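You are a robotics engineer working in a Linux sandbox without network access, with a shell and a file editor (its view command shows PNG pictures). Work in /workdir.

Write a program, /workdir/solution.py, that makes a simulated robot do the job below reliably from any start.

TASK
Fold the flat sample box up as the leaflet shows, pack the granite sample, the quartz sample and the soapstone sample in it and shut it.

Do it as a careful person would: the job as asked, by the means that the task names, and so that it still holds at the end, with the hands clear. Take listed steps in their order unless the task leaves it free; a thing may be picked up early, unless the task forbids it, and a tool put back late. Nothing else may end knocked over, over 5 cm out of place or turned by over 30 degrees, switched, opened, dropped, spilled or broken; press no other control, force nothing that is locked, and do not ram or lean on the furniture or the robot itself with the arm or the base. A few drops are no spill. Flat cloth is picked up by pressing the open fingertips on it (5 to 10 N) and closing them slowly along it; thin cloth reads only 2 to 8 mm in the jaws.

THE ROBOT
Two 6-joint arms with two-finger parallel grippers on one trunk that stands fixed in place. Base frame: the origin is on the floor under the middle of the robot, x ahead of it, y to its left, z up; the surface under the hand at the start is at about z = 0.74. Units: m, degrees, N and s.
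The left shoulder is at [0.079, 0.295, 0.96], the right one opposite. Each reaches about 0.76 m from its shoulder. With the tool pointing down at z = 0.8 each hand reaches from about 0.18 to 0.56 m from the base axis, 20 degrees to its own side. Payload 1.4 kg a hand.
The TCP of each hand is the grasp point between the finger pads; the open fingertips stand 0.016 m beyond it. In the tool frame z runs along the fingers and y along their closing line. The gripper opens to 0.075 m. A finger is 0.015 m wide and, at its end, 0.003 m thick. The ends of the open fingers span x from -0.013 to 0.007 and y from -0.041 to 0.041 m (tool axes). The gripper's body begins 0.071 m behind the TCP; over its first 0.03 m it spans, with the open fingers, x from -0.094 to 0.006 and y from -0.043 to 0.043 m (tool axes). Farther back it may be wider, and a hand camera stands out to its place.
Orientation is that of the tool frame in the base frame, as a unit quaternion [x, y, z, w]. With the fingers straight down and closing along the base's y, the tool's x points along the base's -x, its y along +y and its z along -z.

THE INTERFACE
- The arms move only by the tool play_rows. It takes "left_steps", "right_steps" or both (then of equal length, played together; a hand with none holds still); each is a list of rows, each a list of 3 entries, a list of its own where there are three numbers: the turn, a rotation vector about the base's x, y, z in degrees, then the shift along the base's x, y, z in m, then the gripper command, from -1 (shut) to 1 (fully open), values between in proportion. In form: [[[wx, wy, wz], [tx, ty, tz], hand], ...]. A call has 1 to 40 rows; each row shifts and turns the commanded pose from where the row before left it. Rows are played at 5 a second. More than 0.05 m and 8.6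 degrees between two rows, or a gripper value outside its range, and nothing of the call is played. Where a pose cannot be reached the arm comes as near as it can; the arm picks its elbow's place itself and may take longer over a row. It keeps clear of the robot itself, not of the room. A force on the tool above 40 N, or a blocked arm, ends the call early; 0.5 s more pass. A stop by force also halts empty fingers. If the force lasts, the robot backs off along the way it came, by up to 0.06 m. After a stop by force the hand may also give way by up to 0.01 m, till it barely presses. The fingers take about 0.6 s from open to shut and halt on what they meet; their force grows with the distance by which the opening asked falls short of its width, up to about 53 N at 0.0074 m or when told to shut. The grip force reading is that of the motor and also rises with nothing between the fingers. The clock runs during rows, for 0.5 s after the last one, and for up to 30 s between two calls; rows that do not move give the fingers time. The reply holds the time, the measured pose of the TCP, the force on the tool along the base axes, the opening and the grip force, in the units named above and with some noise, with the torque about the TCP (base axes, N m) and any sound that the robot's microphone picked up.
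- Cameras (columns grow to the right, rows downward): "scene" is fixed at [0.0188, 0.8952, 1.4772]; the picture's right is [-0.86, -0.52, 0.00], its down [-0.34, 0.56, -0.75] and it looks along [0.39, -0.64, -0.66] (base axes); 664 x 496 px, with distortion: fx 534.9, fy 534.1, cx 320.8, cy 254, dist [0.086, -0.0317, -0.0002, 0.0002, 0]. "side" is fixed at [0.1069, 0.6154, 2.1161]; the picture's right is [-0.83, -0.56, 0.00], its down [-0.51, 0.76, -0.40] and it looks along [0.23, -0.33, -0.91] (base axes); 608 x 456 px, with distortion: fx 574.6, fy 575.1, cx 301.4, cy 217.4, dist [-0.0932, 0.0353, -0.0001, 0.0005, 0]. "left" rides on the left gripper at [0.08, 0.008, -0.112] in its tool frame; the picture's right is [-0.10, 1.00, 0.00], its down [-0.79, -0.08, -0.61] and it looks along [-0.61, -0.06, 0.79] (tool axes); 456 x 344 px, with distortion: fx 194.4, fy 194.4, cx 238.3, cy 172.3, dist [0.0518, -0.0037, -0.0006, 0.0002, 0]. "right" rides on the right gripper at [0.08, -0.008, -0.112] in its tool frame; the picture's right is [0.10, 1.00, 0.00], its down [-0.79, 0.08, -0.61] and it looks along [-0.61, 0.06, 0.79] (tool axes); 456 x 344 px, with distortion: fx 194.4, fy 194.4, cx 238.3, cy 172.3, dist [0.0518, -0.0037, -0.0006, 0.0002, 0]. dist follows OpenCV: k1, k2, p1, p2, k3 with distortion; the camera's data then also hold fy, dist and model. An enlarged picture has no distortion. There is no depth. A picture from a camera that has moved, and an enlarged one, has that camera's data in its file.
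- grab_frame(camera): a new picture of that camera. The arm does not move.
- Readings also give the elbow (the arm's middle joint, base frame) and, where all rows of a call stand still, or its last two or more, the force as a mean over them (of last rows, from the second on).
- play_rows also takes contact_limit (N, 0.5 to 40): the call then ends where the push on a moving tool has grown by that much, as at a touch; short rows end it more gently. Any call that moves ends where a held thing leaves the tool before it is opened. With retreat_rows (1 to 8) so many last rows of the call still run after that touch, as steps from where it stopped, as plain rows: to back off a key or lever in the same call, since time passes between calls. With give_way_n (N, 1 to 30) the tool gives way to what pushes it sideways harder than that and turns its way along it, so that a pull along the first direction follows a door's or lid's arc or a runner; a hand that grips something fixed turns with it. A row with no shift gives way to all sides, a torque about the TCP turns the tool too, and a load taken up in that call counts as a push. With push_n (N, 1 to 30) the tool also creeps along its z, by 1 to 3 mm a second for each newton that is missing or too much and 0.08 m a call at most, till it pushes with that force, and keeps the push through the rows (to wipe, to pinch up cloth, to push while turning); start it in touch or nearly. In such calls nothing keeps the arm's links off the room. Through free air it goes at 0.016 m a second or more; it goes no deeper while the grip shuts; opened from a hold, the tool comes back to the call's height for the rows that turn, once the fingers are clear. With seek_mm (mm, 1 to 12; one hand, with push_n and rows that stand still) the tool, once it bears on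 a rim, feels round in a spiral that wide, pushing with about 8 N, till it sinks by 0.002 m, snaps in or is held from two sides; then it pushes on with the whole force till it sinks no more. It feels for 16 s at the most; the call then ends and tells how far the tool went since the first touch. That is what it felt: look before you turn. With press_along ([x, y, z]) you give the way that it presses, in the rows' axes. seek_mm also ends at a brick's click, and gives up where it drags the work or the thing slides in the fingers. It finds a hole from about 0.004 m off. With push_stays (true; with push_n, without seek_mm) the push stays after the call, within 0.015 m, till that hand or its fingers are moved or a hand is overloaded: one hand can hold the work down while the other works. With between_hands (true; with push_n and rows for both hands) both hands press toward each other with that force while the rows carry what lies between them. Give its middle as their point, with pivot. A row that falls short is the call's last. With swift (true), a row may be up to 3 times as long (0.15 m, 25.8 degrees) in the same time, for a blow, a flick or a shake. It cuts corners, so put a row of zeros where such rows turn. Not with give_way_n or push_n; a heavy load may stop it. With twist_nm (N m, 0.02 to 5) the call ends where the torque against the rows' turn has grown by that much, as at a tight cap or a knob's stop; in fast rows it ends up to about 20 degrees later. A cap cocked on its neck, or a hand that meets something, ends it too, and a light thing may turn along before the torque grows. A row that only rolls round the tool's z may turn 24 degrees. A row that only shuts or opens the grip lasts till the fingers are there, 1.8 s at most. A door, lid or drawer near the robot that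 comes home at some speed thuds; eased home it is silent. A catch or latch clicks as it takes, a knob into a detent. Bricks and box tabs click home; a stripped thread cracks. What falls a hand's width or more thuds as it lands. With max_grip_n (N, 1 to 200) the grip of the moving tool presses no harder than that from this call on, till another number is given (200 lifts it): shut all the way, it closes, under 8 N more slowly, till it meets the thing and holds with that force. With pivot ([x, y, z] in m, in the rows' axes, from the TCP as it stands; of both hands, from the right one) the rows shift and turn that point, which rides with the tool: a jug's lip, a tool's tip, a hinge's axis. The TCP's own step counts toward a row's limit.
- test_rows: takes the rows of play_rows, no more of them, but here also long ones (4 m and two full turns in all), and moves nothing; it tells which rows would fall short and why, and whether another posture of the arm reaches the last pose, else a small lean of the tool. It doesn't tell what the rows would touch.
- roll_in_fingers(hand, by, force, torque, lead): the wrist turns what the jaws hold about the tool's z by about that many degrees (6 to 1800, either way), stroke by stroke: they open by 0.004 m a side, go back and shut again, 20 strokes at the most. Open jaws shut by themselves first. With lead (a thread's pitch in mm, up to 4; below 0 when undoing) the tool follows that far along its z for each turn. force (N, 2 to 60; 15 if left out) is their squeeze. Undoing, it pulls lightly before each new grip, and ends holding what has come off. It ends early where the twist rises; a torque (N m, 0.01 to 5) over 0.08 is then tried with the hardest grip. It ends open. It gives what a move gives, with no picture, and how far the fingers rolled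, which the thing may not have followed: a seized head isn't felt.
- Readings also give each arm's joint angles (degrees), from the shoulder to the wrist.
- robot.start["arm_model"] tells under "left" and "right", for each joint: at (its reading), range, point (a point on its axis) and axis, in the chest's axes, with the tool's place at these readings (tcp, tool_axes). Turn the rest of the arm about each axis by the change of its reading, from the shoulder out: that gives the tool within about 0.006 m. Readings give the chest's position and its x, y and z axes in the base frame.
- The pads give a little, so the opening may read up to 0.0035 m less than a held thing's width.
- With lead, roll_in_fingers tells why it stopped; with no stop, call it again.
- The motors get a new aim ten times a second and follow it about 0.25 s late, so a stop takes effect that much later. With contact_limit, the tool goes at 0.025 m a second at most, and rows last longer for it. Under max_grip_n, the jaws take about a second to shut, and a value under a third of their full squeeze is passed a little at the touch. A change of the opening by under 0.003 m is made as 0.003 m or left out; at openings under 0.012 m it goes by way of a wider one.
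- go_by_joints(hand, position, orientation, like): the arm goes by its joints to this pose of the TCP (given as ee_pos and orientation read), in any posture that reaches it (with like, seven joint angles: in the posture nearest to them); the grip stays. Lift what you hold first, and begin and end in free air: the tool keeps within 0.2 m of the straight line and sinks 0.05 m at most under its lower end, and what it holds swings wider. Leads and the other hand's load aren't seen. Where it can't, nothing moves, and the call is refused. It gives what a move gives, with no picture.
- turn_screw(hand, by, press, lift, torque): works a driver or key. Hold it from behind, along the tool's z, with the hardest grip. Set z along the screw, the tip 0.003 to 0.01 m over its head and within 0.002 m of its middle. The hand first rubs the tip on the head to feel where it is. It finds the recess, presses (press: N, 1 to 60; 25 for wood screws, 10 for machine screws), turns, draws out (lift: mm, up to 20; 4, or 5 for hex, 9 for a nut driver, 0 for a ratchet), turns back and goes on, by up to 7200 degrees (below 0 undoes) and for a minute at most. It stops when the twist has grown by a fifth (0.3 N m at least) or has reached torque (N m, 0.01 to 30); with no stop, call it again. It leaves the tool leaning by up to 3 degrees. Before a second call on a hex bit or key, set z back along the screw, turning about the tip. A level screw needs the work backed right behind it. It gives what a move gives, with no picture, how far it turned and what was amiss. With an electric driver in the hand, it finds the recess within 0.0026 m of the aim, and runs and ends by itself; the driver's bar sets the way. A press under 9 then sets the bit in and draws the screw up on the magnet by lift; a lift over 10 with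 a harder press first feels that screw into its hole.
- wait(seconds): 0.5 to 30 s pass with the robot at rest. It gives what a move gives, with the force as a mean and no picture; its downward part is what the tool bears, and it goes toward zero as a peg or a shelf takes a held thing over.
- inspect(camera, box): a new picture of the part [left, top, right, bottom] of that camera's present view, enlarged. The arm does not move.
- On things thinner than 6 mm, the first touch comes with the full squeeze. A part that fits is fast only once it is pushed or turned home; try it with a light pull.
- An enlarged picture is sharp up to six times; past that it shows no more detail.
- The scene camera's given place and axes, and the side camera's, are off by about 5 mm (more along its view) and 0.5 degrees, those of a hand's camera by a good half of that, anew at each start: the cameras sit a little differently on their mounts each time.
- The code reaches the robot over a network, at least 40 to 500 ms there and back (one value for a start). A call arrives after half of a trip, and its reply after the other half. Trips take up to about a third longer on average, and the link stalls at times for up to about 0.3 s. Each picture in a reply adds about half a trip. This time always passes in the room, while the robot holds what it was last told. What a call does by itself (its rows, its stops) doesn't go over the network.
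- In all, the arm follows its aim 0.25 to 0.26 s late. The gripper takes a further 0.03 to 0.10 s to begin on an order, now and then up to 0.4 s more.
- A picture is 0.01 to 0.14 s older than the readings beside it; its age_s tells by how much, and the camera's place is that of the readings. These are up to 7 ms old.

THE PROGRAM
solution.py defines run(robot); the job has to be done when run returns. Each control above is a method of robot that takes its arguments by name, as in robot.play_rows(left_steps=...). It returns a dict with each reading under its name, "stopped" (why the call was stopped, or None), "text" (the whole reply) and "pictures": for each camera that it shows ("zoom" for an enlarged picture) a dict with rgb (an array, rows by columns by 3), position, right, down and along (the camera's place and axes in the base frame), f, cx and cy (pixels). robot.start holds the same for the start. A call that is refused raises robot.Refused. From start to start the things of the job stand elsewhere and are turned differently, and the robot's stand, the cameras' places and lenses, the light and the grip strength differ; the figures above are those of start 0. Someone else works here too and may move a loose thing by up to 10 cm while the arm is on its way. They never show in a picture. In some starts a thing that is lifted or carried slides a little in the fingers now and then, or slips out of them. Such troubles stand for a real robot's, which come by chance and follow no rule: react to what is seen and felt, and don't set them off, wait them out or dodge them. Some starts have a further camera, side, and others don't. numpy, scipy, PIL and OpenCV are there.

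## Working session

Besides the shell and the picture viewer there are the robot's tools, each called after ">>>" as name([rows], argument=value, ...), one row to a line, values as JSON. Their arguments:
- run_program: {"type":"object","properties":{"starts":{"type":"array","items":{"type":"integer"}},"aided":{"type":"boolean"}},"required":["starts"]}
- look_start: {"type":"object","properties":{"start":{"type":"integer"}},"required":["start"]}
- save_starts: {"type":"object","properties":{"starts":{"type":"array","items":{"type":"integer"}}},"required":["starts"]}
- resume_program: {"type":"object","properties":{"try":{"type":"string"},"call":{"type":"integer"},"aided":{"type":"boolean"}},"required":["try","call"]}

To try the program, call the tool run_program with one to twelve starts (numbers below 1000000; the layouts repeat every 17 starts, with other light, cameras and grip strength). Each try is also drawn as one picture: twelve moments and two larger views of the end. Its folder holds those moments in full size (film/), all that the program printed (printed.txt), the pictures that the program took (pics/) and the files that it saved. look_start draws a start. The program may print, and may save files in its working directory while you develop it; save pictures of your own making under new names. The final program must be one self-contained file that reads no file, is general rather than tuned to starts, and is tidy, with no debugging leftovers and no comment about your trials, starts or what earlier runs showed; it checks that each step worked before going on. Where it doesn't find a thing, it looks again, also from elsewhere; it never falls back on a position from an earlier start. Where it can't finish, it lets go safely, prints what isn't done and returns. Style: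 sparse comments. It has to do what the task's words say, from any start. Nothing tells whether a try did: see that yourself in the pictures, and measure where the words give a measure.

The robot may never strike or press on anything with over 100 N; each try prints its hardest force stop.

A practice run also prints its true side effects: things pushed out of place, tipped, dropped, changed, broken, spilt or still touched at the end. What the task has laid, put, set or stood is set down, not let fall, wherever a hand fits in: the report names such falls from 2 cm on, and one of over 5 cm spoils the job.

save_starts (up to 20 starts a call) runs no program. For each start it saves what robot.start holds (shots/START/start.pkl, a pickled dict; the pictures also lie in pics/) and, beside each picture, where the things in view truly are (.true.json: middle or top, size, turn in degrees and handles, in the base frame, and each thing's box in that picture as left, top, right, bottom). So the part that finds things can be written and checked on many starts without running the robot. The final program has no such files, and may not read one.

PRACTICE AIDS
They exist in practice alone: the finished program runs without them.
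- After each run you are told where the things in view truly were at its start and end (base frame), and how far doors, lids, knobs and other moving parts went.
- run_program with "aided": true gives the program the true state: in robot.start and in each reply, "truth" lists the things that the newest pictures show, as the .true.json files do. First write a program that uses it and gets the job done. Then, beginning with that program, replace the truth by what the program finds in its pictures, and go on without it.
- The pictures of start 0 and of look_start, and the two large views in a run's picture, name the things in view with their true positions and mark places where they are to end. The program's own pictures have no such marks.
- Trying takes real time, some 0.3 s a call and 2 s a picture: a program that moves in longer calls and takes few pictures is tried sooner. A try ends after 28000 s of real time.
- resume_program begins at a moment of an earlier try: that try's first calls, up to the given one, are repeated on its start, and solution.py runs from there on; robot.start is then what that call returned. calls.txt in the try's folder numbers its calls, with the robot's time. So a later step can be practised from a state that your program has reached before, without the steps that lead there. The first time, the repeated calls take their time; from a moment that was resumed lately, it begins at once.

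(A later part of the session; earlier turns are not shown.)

```bash
cd /workdir; ./lg 117 150 | grep -E "####|TROUBLE|GAVE|^   at #|STOP" | grep -v "left the tool"; ./lg 117 150 | grep -E "####|lifted" | awk '/####/{printf "\n%s ",$2} /lifted/{printf "%s ",$(NF-2)}'
```

```text
#### 117_start106691
   #308 play_rows STOP stopped in row 9 (right hand): the arm was blocked (hand on something outside) {}
TROUBLE the left hand met too much resistance
   at #308 left=77 lfe=89 lbe=89 right=86 rfe=87 rbe=90
   #379 play_rows STOP stopped in row 9 (right hand): the arm was blocked (hand on something outside) {}
TROUBLE the left hand met too much resistance
   at #379 left=77 lfe=88 lbe=89 right=90 rfe=87 rbe=90
   #466 play_rows STOP stopped in row 9 (right hand): the arm was blocked (hand on something outside) {}
TROUBLE the left hand met too much resistance
   at #466 left=77 lfe=88 lbe=89 right=86 rfe=90 rbe=84
   #587 play_rows STOP stopped in row 3 (right hand): the arm was blocked (hand on something outside) {}
TROUBLE the left hand met too much resistance
   at #587 left=77 lfe=88 lbe=89 right=86 rfe=90 rbe=84
   #656 play_rows STOP stopped in row 9 (right hand): the arm was blocked (hand on something outside) {}
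TROUBLE the left hand met too much resistance
   at #656 left=76 lfe=88 lbe=89 right=89 rfe=90 rbe=84
   #717 play_rows STOP stopped in row 6 (right hand): the arm was blocked (hand on something outside) {}
TROUBLE the left hand met too much resistance
   at #717 left=76 lfe=88 lbe=89 right=86 rfe=90 rbe=83
GAVE UP the left hand met too much resistance
#### 117_start107629
TROUBLE the left wing does not stay folded
   at #624 front=89 top=94 inner=85 left=90 lfe=90 lbe=88 right=90 rfe=90 rbe=90
#### 117_start124432
#### 117_start128776
TROUBLE the front wall does not come up
   at #339 left=78 lfe=88 lbe=87 right=90 rfe=87 rbe=87
#### 117_start148719
#### 117_start150695
#### 117_start67342
#### 117_start73091
#### 117_start73895
#### 117_start76273
   #405 play_rows STOP stopped in row 6 (left hand): the force on the tool passed its limit at 40 N {'heard': 'click, click'}
#### 117_start80220
   #159 play_rows STOP stopped in row 19 (left hand): the force on the tool passed its limit at 40 N {}
TROUBLE the left does not stay folded
   at #236 left=14 right=77 rfe=-3 rbe=-3
#### 117_start84432
   #317 play_rows STOP stopped in row 9 (left hand): the force on the tool passed its limit at 40 N {}

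117_start106691 0 0 0 0 0 0 
117_start107629 25 48 
117_start124432 1 0 24 48 
117_start128776 1 0 1 0 1 0 1 0 0 0 24 51 
117_start148719 0 43 
117_start150695 25 51 
117_start67342 23 47 
117_start73091 0 0 26 54 
117_start73895 25 51 
117_start76273 0 54 
117_start80220 30 55 
117_start84432 27 52 
```

```bash
cd /workdir; ./lg 117_start106691 170 | sed -n '/checkpoint 2/,$p' | grep -v "  stone " | head -120
```

```text
== checkpoint 2 fold the ears in (594s) call 223 t 470.0 | left=77 lfe=89 lbe=89 right=77 rfe=87 rbe=90
front (15, -1) ('right', 0.055, 44, 1) 0.52
   settle #227 prop_wall [-3.1 -4.2 -7.7]
  propped #232 tip [71 45 18] gap 57.3 sq 10 F [2 2 15] 77 92
  lifted #249 tip [22 -68 55] gap 54.8 sq 0 F [1 0 -2] 0 -0 -0
  lifted #262 tip [7 -79 82] gap 54.8 sq 0 F [-3 -3 -1] 0 0 0
  lifted #281 tip [22 -67 55] gap 54.8 sq 0 F [1 0 -2] 0 -0 -0
  lifted #295 tip [6 -84 80] gap 54.8 sq 0 F [-3 -3 -1] 0 -0 0
   #308 play_rows STOP stopped in row 9 (right hand): the arm was blocked (hand on something outside) {}
    F #308 work stroke ask [-0 7 6] read [-0 1 1] off [-1 1 2] q [-38 38 106 26 73 -38] l lag 0mm 0deg q[0 0 0 0 0 0]
    F #308 work stroke ask [0 -5 17] read [-2 -7 1] off [-3 0 -1] q [66 74 43 16 72 -14] r lag 0mm 0deg q[0 0 0 0 0 0]
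TROUBLE the left hand met too much resistance
   at #308 left=77 lfe=89 lbe=89 right=86 rfe=87 rbe=90
  review right est 84 best 72 true 80 sc 164 near 186 far 124
  review right front ear est 86 best 86 true 87 sc 31 near 31 far 31
  review right back ear est 94 best 104 true 90 sc 49 near 54 far 46
  look #347 rileleleleleleririscsi 0.75  [-4 2 -0]   OFF right=-6
bench [0.371 0.366 -180.000] 0.54 cost 0.36 
drag left ('left', 0, 0, 1) 2 2 [0.014 0.000 0.764]
   relax #348 left [0.0 2.4 -3.1 1.6 0.4 -0.3]
bench [0.371 0.366 -180.000] 0.55 cost 0.36 
front (15, -1) ('right', 0.055, 44, 1) 0.55
  propped #368 tip [72 44 19] gap 56.3 sq 6 F [4 4 15] 77 92
   #379 play_rows STOP stopped in row 9 (right hand): the arm was blocked (hand on something outside) {}
    F #379 work stroke ask [-0 7 6] read [1 0 1] off [-0 2 3] q [-39 37 108 25 73 -39] l lag 0mm 0deg q[0 0 0 0 0 0]
    F #379 work stroke ask [0 -5 17] read [-1 -4 3] off [-3 1 -0] q [66 73 45 15 72 -14] r lag 0mm 0deg q[0 0 0 0 0 0]
TROUBLE the left hand met too much resistance
   at #379 left=77 lfe=88 lbe=89 right=90 rfe=87 rbe=90
  look #418 rileleleleleleririscsi 0.75  [-4 2 -0] 2/0 -1/-0 -2/0 sc 404 404 [0 0 0] OFF rbe=11
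  review right est 74 best 68 true 79 sc 121 near 127 far 92
  review right front ear est 85 best 0 true 87 sc 26 near 31 far 36
  review right back ear est 95 best 96 true 84 sc 20 near 21 far 20
  look #418 rileleleleleleririscsi 0.76  [-4 2 -0]   OFF rfe=-87 rbe=11
bench [0.371 0.366 -180.000] 0.65 cost 0.37 
ears {'right front ear': 0} 0.83
   relax #419 left [1.4 1.3 -1.9 0.1 0.9 0.5]
   relax #420 right [-0.4 1.9 -3.9 2.3 1.2 -0.7]
   settle #427 fold_ear [-1.3 -6.3 -0.5]
  ear 154 #432 tip [88 -56 15] gap 17.7 sq 0 F [0 -3 -2] 154 77 87
  released #434 tip [85 -94 16] gap 47.5 sq 0 F [1 2 1] 90 77 79
  look #438 lesc 0.68  [-5 2 -0] 82/90 sc 14 17 [88] OFF right=-6 rbe=11
  review right front ear est 82 best 82 true 90 sc 22 near 22 far 17
  review right back ear est 95 best 95 true 84 sc 18 near 18 far 15
bench [0.371 0.366 -180.000] 0.53 cost 0.37 
front (15, -1) ('right', 0.055, 44, 1) 0.53
   relax #448 right [0.0 -0.7 3.3 -3.3 0.3 -0.7]
   settle #450 prop_wall [-5.4 2.6 -6.8]
  propped #455 tip [72 43 20] gap 55.0 sq 3 F [1 -1 14] 77 92
   #466 play_rows STOP stopped in row 9 (right hand): the arm was blocked (hand on something outside) {}
    F #466 work stroke ask [-0 7 6] read [-1 -0 2] off [1 2 3] q [-39 37 107 25 73 -39] l lag 0mm 0deg q[0 0 0 0 0 0]
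    F #466 work stroke ask [0 -5 17] read [-3 -7 2] off [-4 1 1] q [66 75 41 17 71 -14] r lag 0mm 0deg q[0 0 0 0 0 0]
TROUBLE the left hand met too much resistance
   at #466 left=77 lfe=88 lbe=89 right=86 rfe=90 rbe=84
  look #505 rileleleleleleririscsi 0.77  [-5 2 0]   OFF right=-6
  review left front ear est 90 best 88 true 88 sc 82 near 88 far 57
  review right front ear est 82 best 88 true 90 sc 29 near 31 far 27
  review right back ear est 94 best 96 true 84 sc 33 near 34 far 27
bench [0.359 0.378 -176.000] 0.46 cost 0.46 
drag left ('left', 0, 0, 1) 3 3 [0.021 -0.011 -2.975]
   relax #506 left [-0.0 2.7 -3.8 2.2 0.5 -0.0]
bench [0.371 0.366 -180.000] 0.53 cost 0.37 
drag left ('left', 0, 0, 1) 2 2 [-0.008 0.009 4.626]
bench [0.371 0.366 -180.000] 0.53 cost 0.37 
front (10, -1) ('right', 0.055, 44, 1) 0.55
  propped #537 tip [72 41 20] gap 55.5 sq 3 F [2 1 14] 77 92
  lifted #554 tip [19 -71 56] gap 55.3 sq 0 F [-1 -2 -2] 0 -0 -0
  lifted #569 tip [8 -84 81] gap 55.3 sq 0 F [-2 -3 -1] 0 -0 0
   #587 play_rows STOP stopped in row 3 (right hand): the arm was blocked (hand on something outside) {}
    F #587 work stroke ask [-0 7 3] read [0 0 -0] off [-25 -57 -8] q [-33 34 105 45 70 -34] l lag 0mm 0deg q[0 0 0 0 0 0]
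    F #587 work stroke ask [0 -5 17] read [-4 -7 2] off [-3 3 -0] q [66 74 44 15 72 -14] r lag 0mm 0deg q[0 0 0 0 0 0]
TROUBLE the left hand met too much resistance
   at #587 left=77 lfe=88 lbe=89 right=86 rfe=90 rbe=84
  review right est 82 best 76 true 80 sc 154 near 177 far 119
  review right front ear est 83 best 96 true 90 sc 33 near 34 far 28
bench [0.371 0.366 -180.000] 0.52 cost 0.36 
drag left ('left', 0, 0, 1) 2 2 [0.007 -0.001 0.524]
bench [0.371 0.366 -180.000] 0.53 cost 0.36 
front (10, -1) ('right', 0.055, 44, 1) 0.54
   settle #642 prop_wall [-6.0 0.3 3.3]
  propped #647 tip [72 44 19] gap 56.5 sq 6 F [3 4 15] 76 92
   #656 play_rows STOP stopped in row 9 (right hand): the arm was blocked (hand on something outside) {}
    F #656 work stroke ask [-0 7 6] read [0 0 1] off [1 1 2] q [-37 39 103 31 76 -38] l lag 0mm 0deg q[0 0 0 0 0 0]
    F #656 work stroke ask [0 -5 17] read [-2 -6 2] off [-3 2 0] q [66 72 47 13 73 -13] r lag 0mm 0deg q[0 0 0 0 0 0]
TROUBLE the left hand met too much resistance
   at #656 left=76 lfe=88 lbe=89 right=89 rfe=90 rbe=84
  review right est 74 best 68 true 78 sc 121 near 132 far 85
  review left front ear est 91 best 88 true 88 sc 78 near 85 far 47
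  review right front ear est 81 best 4 true 90 sc 28 near 28 far 33
  review right back ear est 93 best 93 true 83 sc 20 near 20 far 19
  look #695 rileleleleleleririscsi 0.78  [-4 2 -0]   OFF right=-7
bench [0.371 0.366 -180.000] 0.52 cost 0.37 
front (15, -1) ('right', 0.055, 44, 1) 0.51
   settle #700 prop_wall [-5.5 -1.2 -2.3]
  propped #705 tip [73 44 19] gap 55.8 sq 4 F [-0 -3 15] 76 92
   #717 play_rows STOP stopped in row 6 (right hand): the arm was blocked (hand on something outside) {}
    F #717 work stroke ask [-0 7 0] read [0 1 -0] off [-2 4 3] q [-39 36 108 25 74 -39] l lag 0mm 0deg q[0 0 0 0 0 0]
    F #717 work stroke ask [0 -5 17] read [-2 -6 2] off [-4 1 1] q [66 73 44 15 72 -14] r lag 0mm 0deg q[0 0 0 0 0 0]
TROUBLE the left hand met too much resistance
   at #717 left=76 lfe=88 lbe=89 right=86 rfe=90 rbe=83
   relax #725 left [-0.2 0.6 -1.9 0.4 2.2 0.4]
GAVE UP the left hand met too much resistance
end left=76 lfe=88 lbe=89 right=79 rfe=90 rbe=81
```

```bash
cd /workdir; wc -l src/*.py; cat src/h_work.py
```

```text
    79 src/a_geom.py
   135 src/b_arm.py
   137 src/c_card.py
   108 src/d_vision.py
   236 src/e_world.py
   110 src/e_z_room.py
   210 src/f_motion.py
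    82 src/g_plan.py
   219 src/h_work.py
   202 src/i_ways.py
   412 src/j_fold.py
   396 src/k_job.py
  2326 total
# ---------------------------------------------------------------- skills

NEAR, FAR = (0, 95, 75), (10, 85, 65)
PARKING = {'left': -62, 'right': -10}


def keyed(keys, steps):
    """Rows that lead from the first key through the others, with so many steps for each stretch."""
    keys = np.array(keys, float)
    return [a + (b - a) * t for a, b, n in zip(keys, keys[1:], itertools.cycle(steps)) for t in np.linspace(0, 1, n + 1)[1:]]


def bends(name):
    return [{name: a} for a in range(-48 if name in EARS else 0, 113, 4)]


def foremost(R, along):
    """The point of the shut fingertips that leads in a direction."""
    w = np.clip(R.T @ along / .1, -1, 1)
    return np.array([.007 * w[0], .003 * w[1], TIP])


class Worker(Planner):
    """Looking, choosing a stance, pinning the card with one hand and working on it with the other."""

    def __init__(self, robot):
        super().__init__(robot)
        self.hold = None        # the hand that pins the card, and its pose
        self.shapes = ()        # the shapes that the fold in hand may have been left in

    @property
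    def box(self):
        return self.world.box

    def pictures(self, cameras, around):
        return [self.picture(c, None if c in SIDE else around) for c in cameras if c in SIDE or c in self.fixed]

    def look(self, *cameras, loose=1., shapes=()):
        """Correct the estimate by new pictures; where they fit it poorly, look again, with the fixed cameras too."""
        around = np.vstack([self.box.folded(shape).rim() for shape in [{}, *shapes[::7]]])
        views = self.pictures(cameras, around)
        self.world.disturb(.003 * loose, 1.2 * loose)
        if not self.world.accept(views, self.world.trial(views, shapes), .42):
            self.call('wait', seconds=1.5)
            views = self.pictures([*cameras, *[name for name in self.fixed if name not in cameras]], around)
            if not self.world.update(views, shapes):
                raise Trouble('the box is not where it was')
        return views

    def review(self, views, names):
        """Judge anew how each of these panels stands."""
        for name in names:
            shapes = [{name: self.box.angle[name]}] + bends(name)
            scores = rate_shapes(views, self.box, shapes)
            review_log(self, name, shapes, scores)  #dbg
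            if scores.max() > scores[0] + 9:
                self.expect(shapes[scores.argmax()], 5)
        if not self.world.update(views):
            raise Trouble('the box is not where it was')

    def expect(self, angles, doubt):
        for name, angle in angles.items():
            self.world.expect(name, angle, doubt)

    def check(self, cameras, expected, doubt=5):
        """See how the fold in hand has turned out."""
        self.expect(expected, doubt)
        self.look(*cameras, loose=1.7, shapes=self.shapes)

    def lookout(self, name, turn, pitch=NEAR):
        p, R = self.world.tool(name, np.radians([turn, *pitch, 90, 0]))
        return Way(R, p)

    def parked(self, name):
        return self.solid(name, np.radians([PARKING[name], *NEAR, 90, 0]), OPEN)

    def park(self, name):
        way = self.lookout(name, PARKING[name])
        if norm(self.here(name).p - way.p) > .03:
            self.travel(name, way, 0)

    def withdraw(self, name, shift=.06 * Z):
        """Take a hand out of touch, as far as it can reach."""
        self.hands[name].trim *= 0
        here = self.here(name)
        for share in (1, .75, .5, .25):
            if self.world.joints(name, here.p + shift * share, here.R)[1] > 1:
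                return self.glide(name, here.moved(shift * share), step=.02)
        hand = self.hands[name]
        return self.play({name: [(hand.command(raised(hand.posture, 6)), None)]})

    def choose(self, options, boxes, other=None):
        """The best of the options (cost, hand, ways, stance): its worth, hand, stance and ways."""
        best = -9, None, None, None
        for cost, name, ways, stance in sorted(options, key=lambda option: option[0]):
            if 1 - cost > best[0]:
                worth = self.rate(name, ways, boxes, other or self.parked(OTHER[name]), best[0] + cost) - cost
                if worth > best[0]:
                    best = worth, name, stance, ways
        return best

    def swept(self, name, ways):
        solids = [self.solid(name, self.world.joints(name, way.p, way.R)[0], way.gap) for way in ways]
        P, r = (np.concatenate(column) for column in zip(*solids))
        kept = np.unique(np.c_[np.round(P / .02), r], axis=0, return_index=True)[1]
        return P[kept], r[kept]

    def plan_hold(self, name, box, spots, leans, gap, force, other):
        """The best way of pinning the flat card at one of the spots: its worth and the pose."""
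        rim = box.rim()
        upright, options = rim[rim[:, 2] > TABLE + .012], []
        for (u, v), lean, heading, k in itertools.product(spots, leans, range(0, 360, 20), (1, -1)):
            d = np.array([cos(heading), sin(heading), 0])
            if d @ unit(box.at(u, v) - self.hands[name].arm.points[0]) < .3:
                continue
            z, across = d * sin(lean) - Z * cos(lean), np.cross(Z, d)
            for y in [across] if gap else [across, np.cross(z, across)]:
                R = frame(z, k * y)
                at = foremost(R, -Z)
                way = Way(R, box.at(u, v, THICK), at=at, gap=gap, pushes=[(at, -Z * force)])
                room = finger_distance((upright - way.p) @ R, gap).min() / .015
                options.append((lean / 300 + max(0, 1 - room), name, [way], way))
        worth, _, way, _ = self.choose(options, [box], other)
        return worth, way

    def land(self, name, way_on):
        """Set the fingertips down on their spot of the box before they push, and again if they are seen off it."""
        offset = np.zeros(3)
        for tolerance in (.0025, .003, .0035, .005):
            way = way_on(self.box)
            self.settle(name, way.moved(offset + Z * .005), .001)
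            self.follow({name: [way.moved(offset + Z * z) for z in (.003, .001, -.001, -.002)]
                         + [way.eased(share) for share in (.15, .4, .7, 1, 1)]}, pace=.01)
            log('   landed', fmt((way.tip - self.here(name).tip) @ self.box.R * 1000))  #dbg
            self.look(name, loose=.3)
            miss = way_on(self.box).tip - self.here(name).tip
            log('     seen', fmt(miss @ self.box.R * 1000))  #dbg
            if abs(miss @ self.box.v) < tolerance:
                return
            offset += .5 * np.clip(miss, -.006, .006) * (X + Y)
            self.follow({name: [way.eased(.3), way.moved(Z * .008)]})
            self.hands[name].trim *= 0
        raise Trouble('the %s hand finds no footing' % name)

    def pin(self, name, way):
        self.travel(name, way.moved(Z * .05))
        self.look(name)
        self.glide(name, way.moved(Z * .008))
        self.follow({name: [way.moved(0 * Z), way, way]}, pace=.01)
        self.hold = name, way

    def unpin(self):
        if self.hold:
            (name, way), self.hold = self.hold, None
            self.follow({name: [way.moved(0 * Z)]})
            self.withdraw(name)
            self.park(name)

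    def work(self, name, ways, **options):
        """Follow the ways while the other hand, if it pins the card, takes up their pushes."""
        paths = {name: ways}
        if self.hold:
            holder, pin = self.hold
            paths[holder] = [pin.pushing(pin.pushes[0][0], -.7 * sum(f for _, f in way.pushes) * (X + Y)) for way in ways]
        if not self.follow(paths, **options) and self.jammed:
            raise Trouble('the %s hand met too much resistance' % name)

    def press(self, name, ways, **options):
        """Push in place; more lightly if the force stops that."""
        try:
            self.work(name, ways, **options)
        except Trouble:
            self.work(name, [ways[-1].eased(share) for share in (.2, .4, .55, .7)], **options)

    def stroke(self, name, ways, every=2, most=3., gain=.5, pace=.01, lag=1.):
        """Work along the ways, pushing harder where the fingertips fall behind and waiting where they lag far."""
        hand, extra = self.hands[name], np.zeros(3)
        for i in range(0, len(ways), every):
            part = ways[i:i + every]
            for _ in range(4):
                self.work(name, [way.pushing(Z * TIP, extra) for way in part], pace=pace)
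                miss = part[-1].tip - self.here(name).tip
                trace(self, name, i, miss, extra)  #dbg
                p, R, P, A = hand.arm.chain(hand.q)
                J = np.cross(A, p + R @ Z * TIP - P)
                extra = extra + gain * np.linalg.solve(J.T @ (J / SERVO[:, None]), miss)
                extra *= min(1, most / max(norm(extra), 1e-9))
                if norm(miss) < lag:
                    break
                part = part[-1:]

    def set_down(self, name):
        """Lower what a hand holds until it rests."""
        here = self.here(name)
        depth = max(here.tip[2] - TABLE, 0)
        self.follow({name: [here.moved(-Z * z) for z in np.arange(0, depth + .004, .004)]}, contact_limit=12)

    def free(self, name):
        hand = self.hands[name]
        laden = hand.asked < .03 and .035 < hand.gap < .048 and hand.squeeze > 25
        if laden:
            self.set_down(name)
        hand.trim *= 0
        self.play({name: [(hand.command(hand.posture), hand.gap + .012 if laden else OPEN)] * 3}, max_grip_n=200)
        if self.clearance(self.standing(name), self.box) < .03:
            self.withdraw(name, -self.here(name).R[:, 2] * .03)
            self.withdraw(name)

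    def let_go(self):
        """Open, back off and park both hands from wherever they are; the one that pins the card goes last."""
        hold, self.hold = self.hold, None
        order = sorted(SIDE, key=lambda name: (bool(hold) and name == hold[0], -self.here(name).p[2]))
        moves = [lambda: self.follow({hold[0]: [hold[1]]})] if hold else []
        for move in moves + [partial(act, name) for act in (self.free, self.park) for name in order]:
            try:
                move()
            except (Trouble, self.robot.Refused) as trouble:
                log('   let go:', trouble)  #dbg
                continue
```

```bash
cd /workdir; cat src/i_ways.py
```

```text
# ---------------------------------------------------------------- finger paths, in the box's frame

PROP, PROPPED = .04, .0955
SPRING = (13, 170), (0, 97)     # bend given, angle kept


class Lever:
    """One finger pins the parent panel while the other takes the free edge round the crease."""
    TILT = 35

    def __init__(self, box, name, stance, rest):
        along, self.skew, self.k = stance
        self.pivot, self.axis, self.out = box.hinge(name)
        self.depth, self.rest = .0428 if name in SIDE else .034, rest
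        self.inset = min(self.depth + .003, OPEN - .006 - self.depth * cos(max(rest - 6, 0)))
        self.pin = self.pivot + self.axis * along - self.out * self.inset + Z * THICK / 2
        self.tilt, self.firmness = max(self.chord(rest)[0] - 21, -2.3), 1

    def reach(self):
        """The farthest bend. The hand turns with the edge, which slides on the pad only once it stands steep to it."""
        angle = next((a for a in range(60, 120) if self.shape(a)[0] >= self.TILT), 120)
        return 170 if angle - self.TILT >= 61 else angle

    def reached(self, way, gap):
        """The bend that an opening tells of, allowing for the pinning finger having crept."""
        self.inset = max((self.pivot - way.p - way.R @ fingertip(-self.k, gap)) @ self.out, .02)
        return min(range(60, 176), key=lambda angle: abs(self.shape(angle)[1] - gap))

    def chord(self, angle):
        """Slope and length of the line from the pinning finger to the free edge."""
        x = self.inset + self.depth * cos(angle) + THICK / 2 * sin(angle)
        z = self.depth * sin(angle) - THICK / 2 * (1 + cos(angle))
        return np.degrees(np.arctan2(z, x)), np.hypot(x, z)

    def shape(self, angle):
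        """Tilt and opening of the jaws that hold the panel at an angle."""
        slope, length = self.chord(angle)
        tilt = min(self.TILT, self.tilt + slope - self.chord(self.rest)[0])
        if angle > 90 + tilt:
            return tilt, (self.inset * sin(angle) + THICK / 2 * (1 + cos(angle))) / sin(angle - tilt)
        return tilt, length * cos(slope - tilt)

    def way(self, tilt, gap, up=0., press=0., seat=0., lift=0 * Z, pull=0.):
        R = rot(self.axis, tilt) @ rot(self.out, self.skew) @ frame(-Z, self.k * self.out)
        x = .007 * np.sign(-R[2, 0]) * min(1, abs(self.skew) / 3)
        inner, outer = fingertip(-self.k, gap, x), fingertip(self.k, gap, x)
        return Way(R, self.pin + Z * (up + .003 * max(sin(tilt), 0)), at=inner, gap=gap,
                   pushes=[(inner, -Z * press * self.firmness - lift), (outer, lift - Z * seat * self.firmness - self.out * pull)])

    def bent(self, angle, squeezing=False):
        share = min(1, (angle - self.rest) / (5 + .6 * self.rest))
        way = self.way(*self.shape(angle), press=22, lift=rot(self.axis, angle) @ Z * 6 * share,
                       pull=np.interp(angle, (60, 130), (7, 3)) * share)
        way.gap = 0 if squeezing else way.gap - np.interp(angle, (70, 110), (.006, 0))
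        return way


def pinch_way(box, name, u, v, heading, k, gap):
    """The jaws on both faces of a panel, pointing along it."""
    R = box.Rs[PANEL[name]]
    return Way(frame(R @ [cos(heading), sin(heading), 0], k * R[:, 2]), box.on(name, u, v), gap=gap)


def wall_way(box, stance, gap):
    wall, v, skew, k = stance
    return pinch_way(box, wall, SIDE[wall] * .134, v, 90 + SIDE[wall] * 90 + skew, k, gap)


def ear_ways(box, name, lean, angles, tilt=8):
    """One finger takes an ear round and squeezes it against its wall, which the other backs."""
    wall = name.split()[0]
    inward, out = -SIDE[wall] * box.u, box.v * (-1 if 'front' in name else 1)
    k = -np.sign(frame(-Z, inward)[:, 0] @ out)
    root = box.folded({wall: 86}).on(wall, SIDE[wall] * .122, .0786 * (out @ box.v))
    ways = []
    for a in angles:
        # Pushed high up or near its crease, the ear would tip its wall in and dig into the card below.
        R = rot(box.u, lean) @ rot(box.v, SIDE[wall] * np.interp(a, (-25, 8, 45, 105), (0, tilt, tilt, 0))) @ frame(-Z, k * inward)
        radius = np.interp(a, (50, 100), (.043, .036))
        across = radius * sin(a) + .002 * (a > 90)
        gap = max(0, across + np.interp(a, (120, 155), (.01, .002)))
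        push = (inward * cos(a) - out * sin(a)) * np.interp(a, (0, 60, 120, 150), (0, 1.3, 1.3, 0))
        ways.append(Way(R, root + inward * across + out * radius * cos(a), at=[0, k * gap / 2, .004], gap=gap,
                        pushes=[(fingertip(k, gap), push)]))
    return ways


def front_axes(box, stance, tilt):
    skew, k = stance
    return rot(box.u, tilt) @ rot(box.v, skew) @ frame(-Z, k * box.v)


def front_way(box, stance, v, z, tilt, gap, inward=0., up=0., ask=None):
    """The outer fingertip at a place (mm) before the front wall."""
    at = fingertip(-stance[1], gap / 1000)
    return Way(front_axes(box, stance, tilt), box.at(0, v / 1000, z / 1000), at=at,
               gap=(gap if ask is None else ask) / 1000, pushes=[(at, box.v * inward + Z * up)])


def prop_way(box, stance, u=PROPPED, press=17):
    """One finger pins the floor; the other, outside a side wall, has its pad at u and holds that wall upright."""
    wall, v, lean, k = stance
    R = rot(box.v, -2 * SIDE[wall]) @ rot(box.u, -lean) @ frame(-Z, k * SIDE[wall] * box.u)
    gap = u - PROP
    at = fingertip(-k, gap, foremost(R, -Z)[0])
    return Way(R, box.at(SIDE[wall] * PROP, v, THICK), at=at, gap=gap, pushes=[(at, -Z * press)])


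# Flat card is pried up by the friction of a firm push on its edge; once it has a set, the pad gets under it.
PRY = [(-179, .6, 8, 55, 0, -6), (-173, .6, 8, 55, 7.5, -6), (-173, 1, 8, 55, 7.5, 0), (-172, 8, 8, 55, 7.5, .6),
       (-169, 20, 8, 55, 7.5, .3), (-166, 30, 8, 55, 7.8, -.5), (-162, 40, 8, 55, 7.8, -1.8), (-157, 48, 8, 55, 7.5, -2.6),
       (-149, 56, 10, 55, 7, -3)]
LIFT = [(-179, .6, 12, 55, 0, -3), (-173, .6, 12, 55, 5, -2), (-173, 1, 12, 55, 5, 0), (-172, 8, 14, 55, 5, .6),
        (-169, 20, 18, 55, 4.8, .6), (-160, 38, 22, 55, 4.5, .3), (-146, 55, 24, 55, 4, .3), (-131, 66, 24, 55, 3.5, .5)]

# Angles of front, top and inner wall; tilt; pushes across and along the inner wall; play of the jaws; backing push.
# The front wall is kept short of upright while the inner wall passes the ears: overbent, it would swing them in its way.
ROLL = np.array([(10, 1, 1, 35, 0, 0, -9, 0), (41, 3, 3, 35, 1.8, .5, -9, 0), (62, 6, 5, 22, 2.4, .5, -9, 0),
                 (87, 7, 6, 7, 2.8, .5, -9, 0), (90, 16, 12, 6, 6, .8, -9, 0), (90, 34, 12, 8, 6.2, 1, 4, 0),
                 (88, 56, 12, 12, 6, 2.2, 10, 0), (87, 78, 13, 14, 7, 2.2, 9, 0), (87, 86, 26, 10, 9, .8, 3, 1),
                 (88, 88, 48, 5, 8, 0, 0, 4), (90, 90, 68, 3, 8, 0, -1, 9), (90, 90, 90, 3, 9, 0, -2, 10)])


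def shove_way(box, stance, front, gap, push):
    """The outer fingertip high on the outside of the front wall, the inner one well above the inner wall."""
    shaped, at = box.folded({'front': front}), fingertip(-stance[1], gap)
    return Way(front_axes(box, stance, 32), shaped.on('front', 0, -.117, -THICK / 2), at=at, gap=gap,
               pushes=[(at, shaped.Rs[PANEL['front']][:, 2] * push)])


def roll_way(box, stance, front, top, inner, tilt, across, along, play, backing):
    """The inner finger takes the inner wall up and over, the outer one backs the front wall."""
    k, shaped = stance[1], box.folded({'front': front, 'top': top, 'inner': inner})
    _, d, n = shaped.Rs[PANEL['inner']].T
    p = shaped.on('inner', 0, -.1628, -THICK / 2 - .0102 * max(0, sin(min(98 - tilt - front - top - inner, 90))))
    apex = shaped.on('front', 0, -.1253, -THICK / 2)
    back = np.interp(top + inner, (80, 100), (.003, 0))
    gap = np.clip(((p - apex) @ box.v - back + play / 1000) / cos(tilt), 0, OPEN)
    at = fingertip(k, gap + 2 * back)
    return Way(front_axes(box, stance, tilt), p, at=at, gap=gap,
               pushes=[(at, n * across + d * along), (fingertip(-k, gap) - Z * max(0, (apex - p)[2]), box.v * backing)])


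def roll_keys(front, curl):
    """The rolling motion, taken up where the front wall and the curl of its two creases now stand."""
    totals = ROLL[:, :3].sum(1)
    keys = []
    for total in np.arange(front + curl, 274, 4.5):
        key = np.array([np.interp(total, totals, column) for column in ROLL.T])
        if key[1] + key[2] < curl:
            key[:3] = total - curl, curl / 2, curl / 2
        if front < 80:
            key[4:6] *= min(1, (total - front - curl) / 14)
        else:
            key[6] = min(key[6], 0)
        keys.append(key)
    return keys


def horn_way(box, lean, press=0., inward=0., up=0.):
    """Both fingertips on top of the front wall; their flat side guides the flap in."""
    at = np.array([-.007, 0, TIP])
    return Way(rot(box.u, lean) @ frame(-Z, box.u), box.at(0, -.0785, .0468 + up), at=at, gap=.04,
               pushes=[(at, -Z * press), (X * .007, box.v * inward)])


def stone_way(stone, stance, gap, up=0., press=0.):
    k, tilt = stance
    y = k * np.array([cos(stone.yaw), sin(stone.yaw), 0])
    R = rot(y, tilt) @ frame(-Z, y)
    return Way(R, stone.p + Z * (.004 + up), at=foremost(R, -Z) * (X + Z), gap=gap, pushes=[(0 * Z, -Z * press)])


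def draw_way(stone, stance, behind, up, press=0., pull=0.):
    """The open fingertips slanting over a stone, at a place measured from the middle of its top."""
    heading, lean = stance
    d = np.array([cos(heading), sin(heading), 0])
    R = frame(-d * sin(lean) - Z * cos(lean), np.cross(d, Z))
    at = foremost(R, -Z)
    return Way(R, stone.p + Z * (STONE[2] + up) - d * behind, at=at, gap=.06, pushes=[(at, d * pull - Z * press)])


def swing_way(box, stance, angle, gap, pull=0.):
    """The flap pinched, with the lid swung up about the foot of the back wall."""
    u, skew, k = stance
    flap = box.angle['flap'] + np.interp(angle, (0, 40, 100), (8, 4, -14))
    way = pinch_way(box.folded({'back': angle * .93, 'lid': angle * .07, 'flap': flap}), 'flap', u, .306, skew - 90, k, gap)
    r = unit(way.p - box.at(u, .0815))
    return way.pushing(0 * Z, (np.cross(box.u, r) * 1.3 + r) * pull * min(1, angle / 12))


SWEEP = [(185, 85, 0, 0), (150, 85, -.3, .2), (115, 84, -1.6, 0), (84, 82, -3, 0), (53, 80, -4, -1.5), (20, 79, -3, -2),
         (-10, 79, -2, -1.5)]


def sweep_way(box, stance, v, z, back, up, tilt=60):
    """The shut fingers at a place (mm) on the back of the lid."""
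    u, heading, k = stance
    d = rot(Z, heading) @ -box.v
    R = frame(d * sin(tilt) - Z * cos(tilt), np.cross(Z, d)) @ rot(Z, 90 * k)
    at = foremost(R, np.cross(box.u, box.R @ [0, v - 81.5, z - 30]) * .003) * (Y + Z)
    return Way(R, box.at(u, v / 1000, z / 1000), at=at, gap=0, pushes=[(at, box.R @ [0, back, up])])
```

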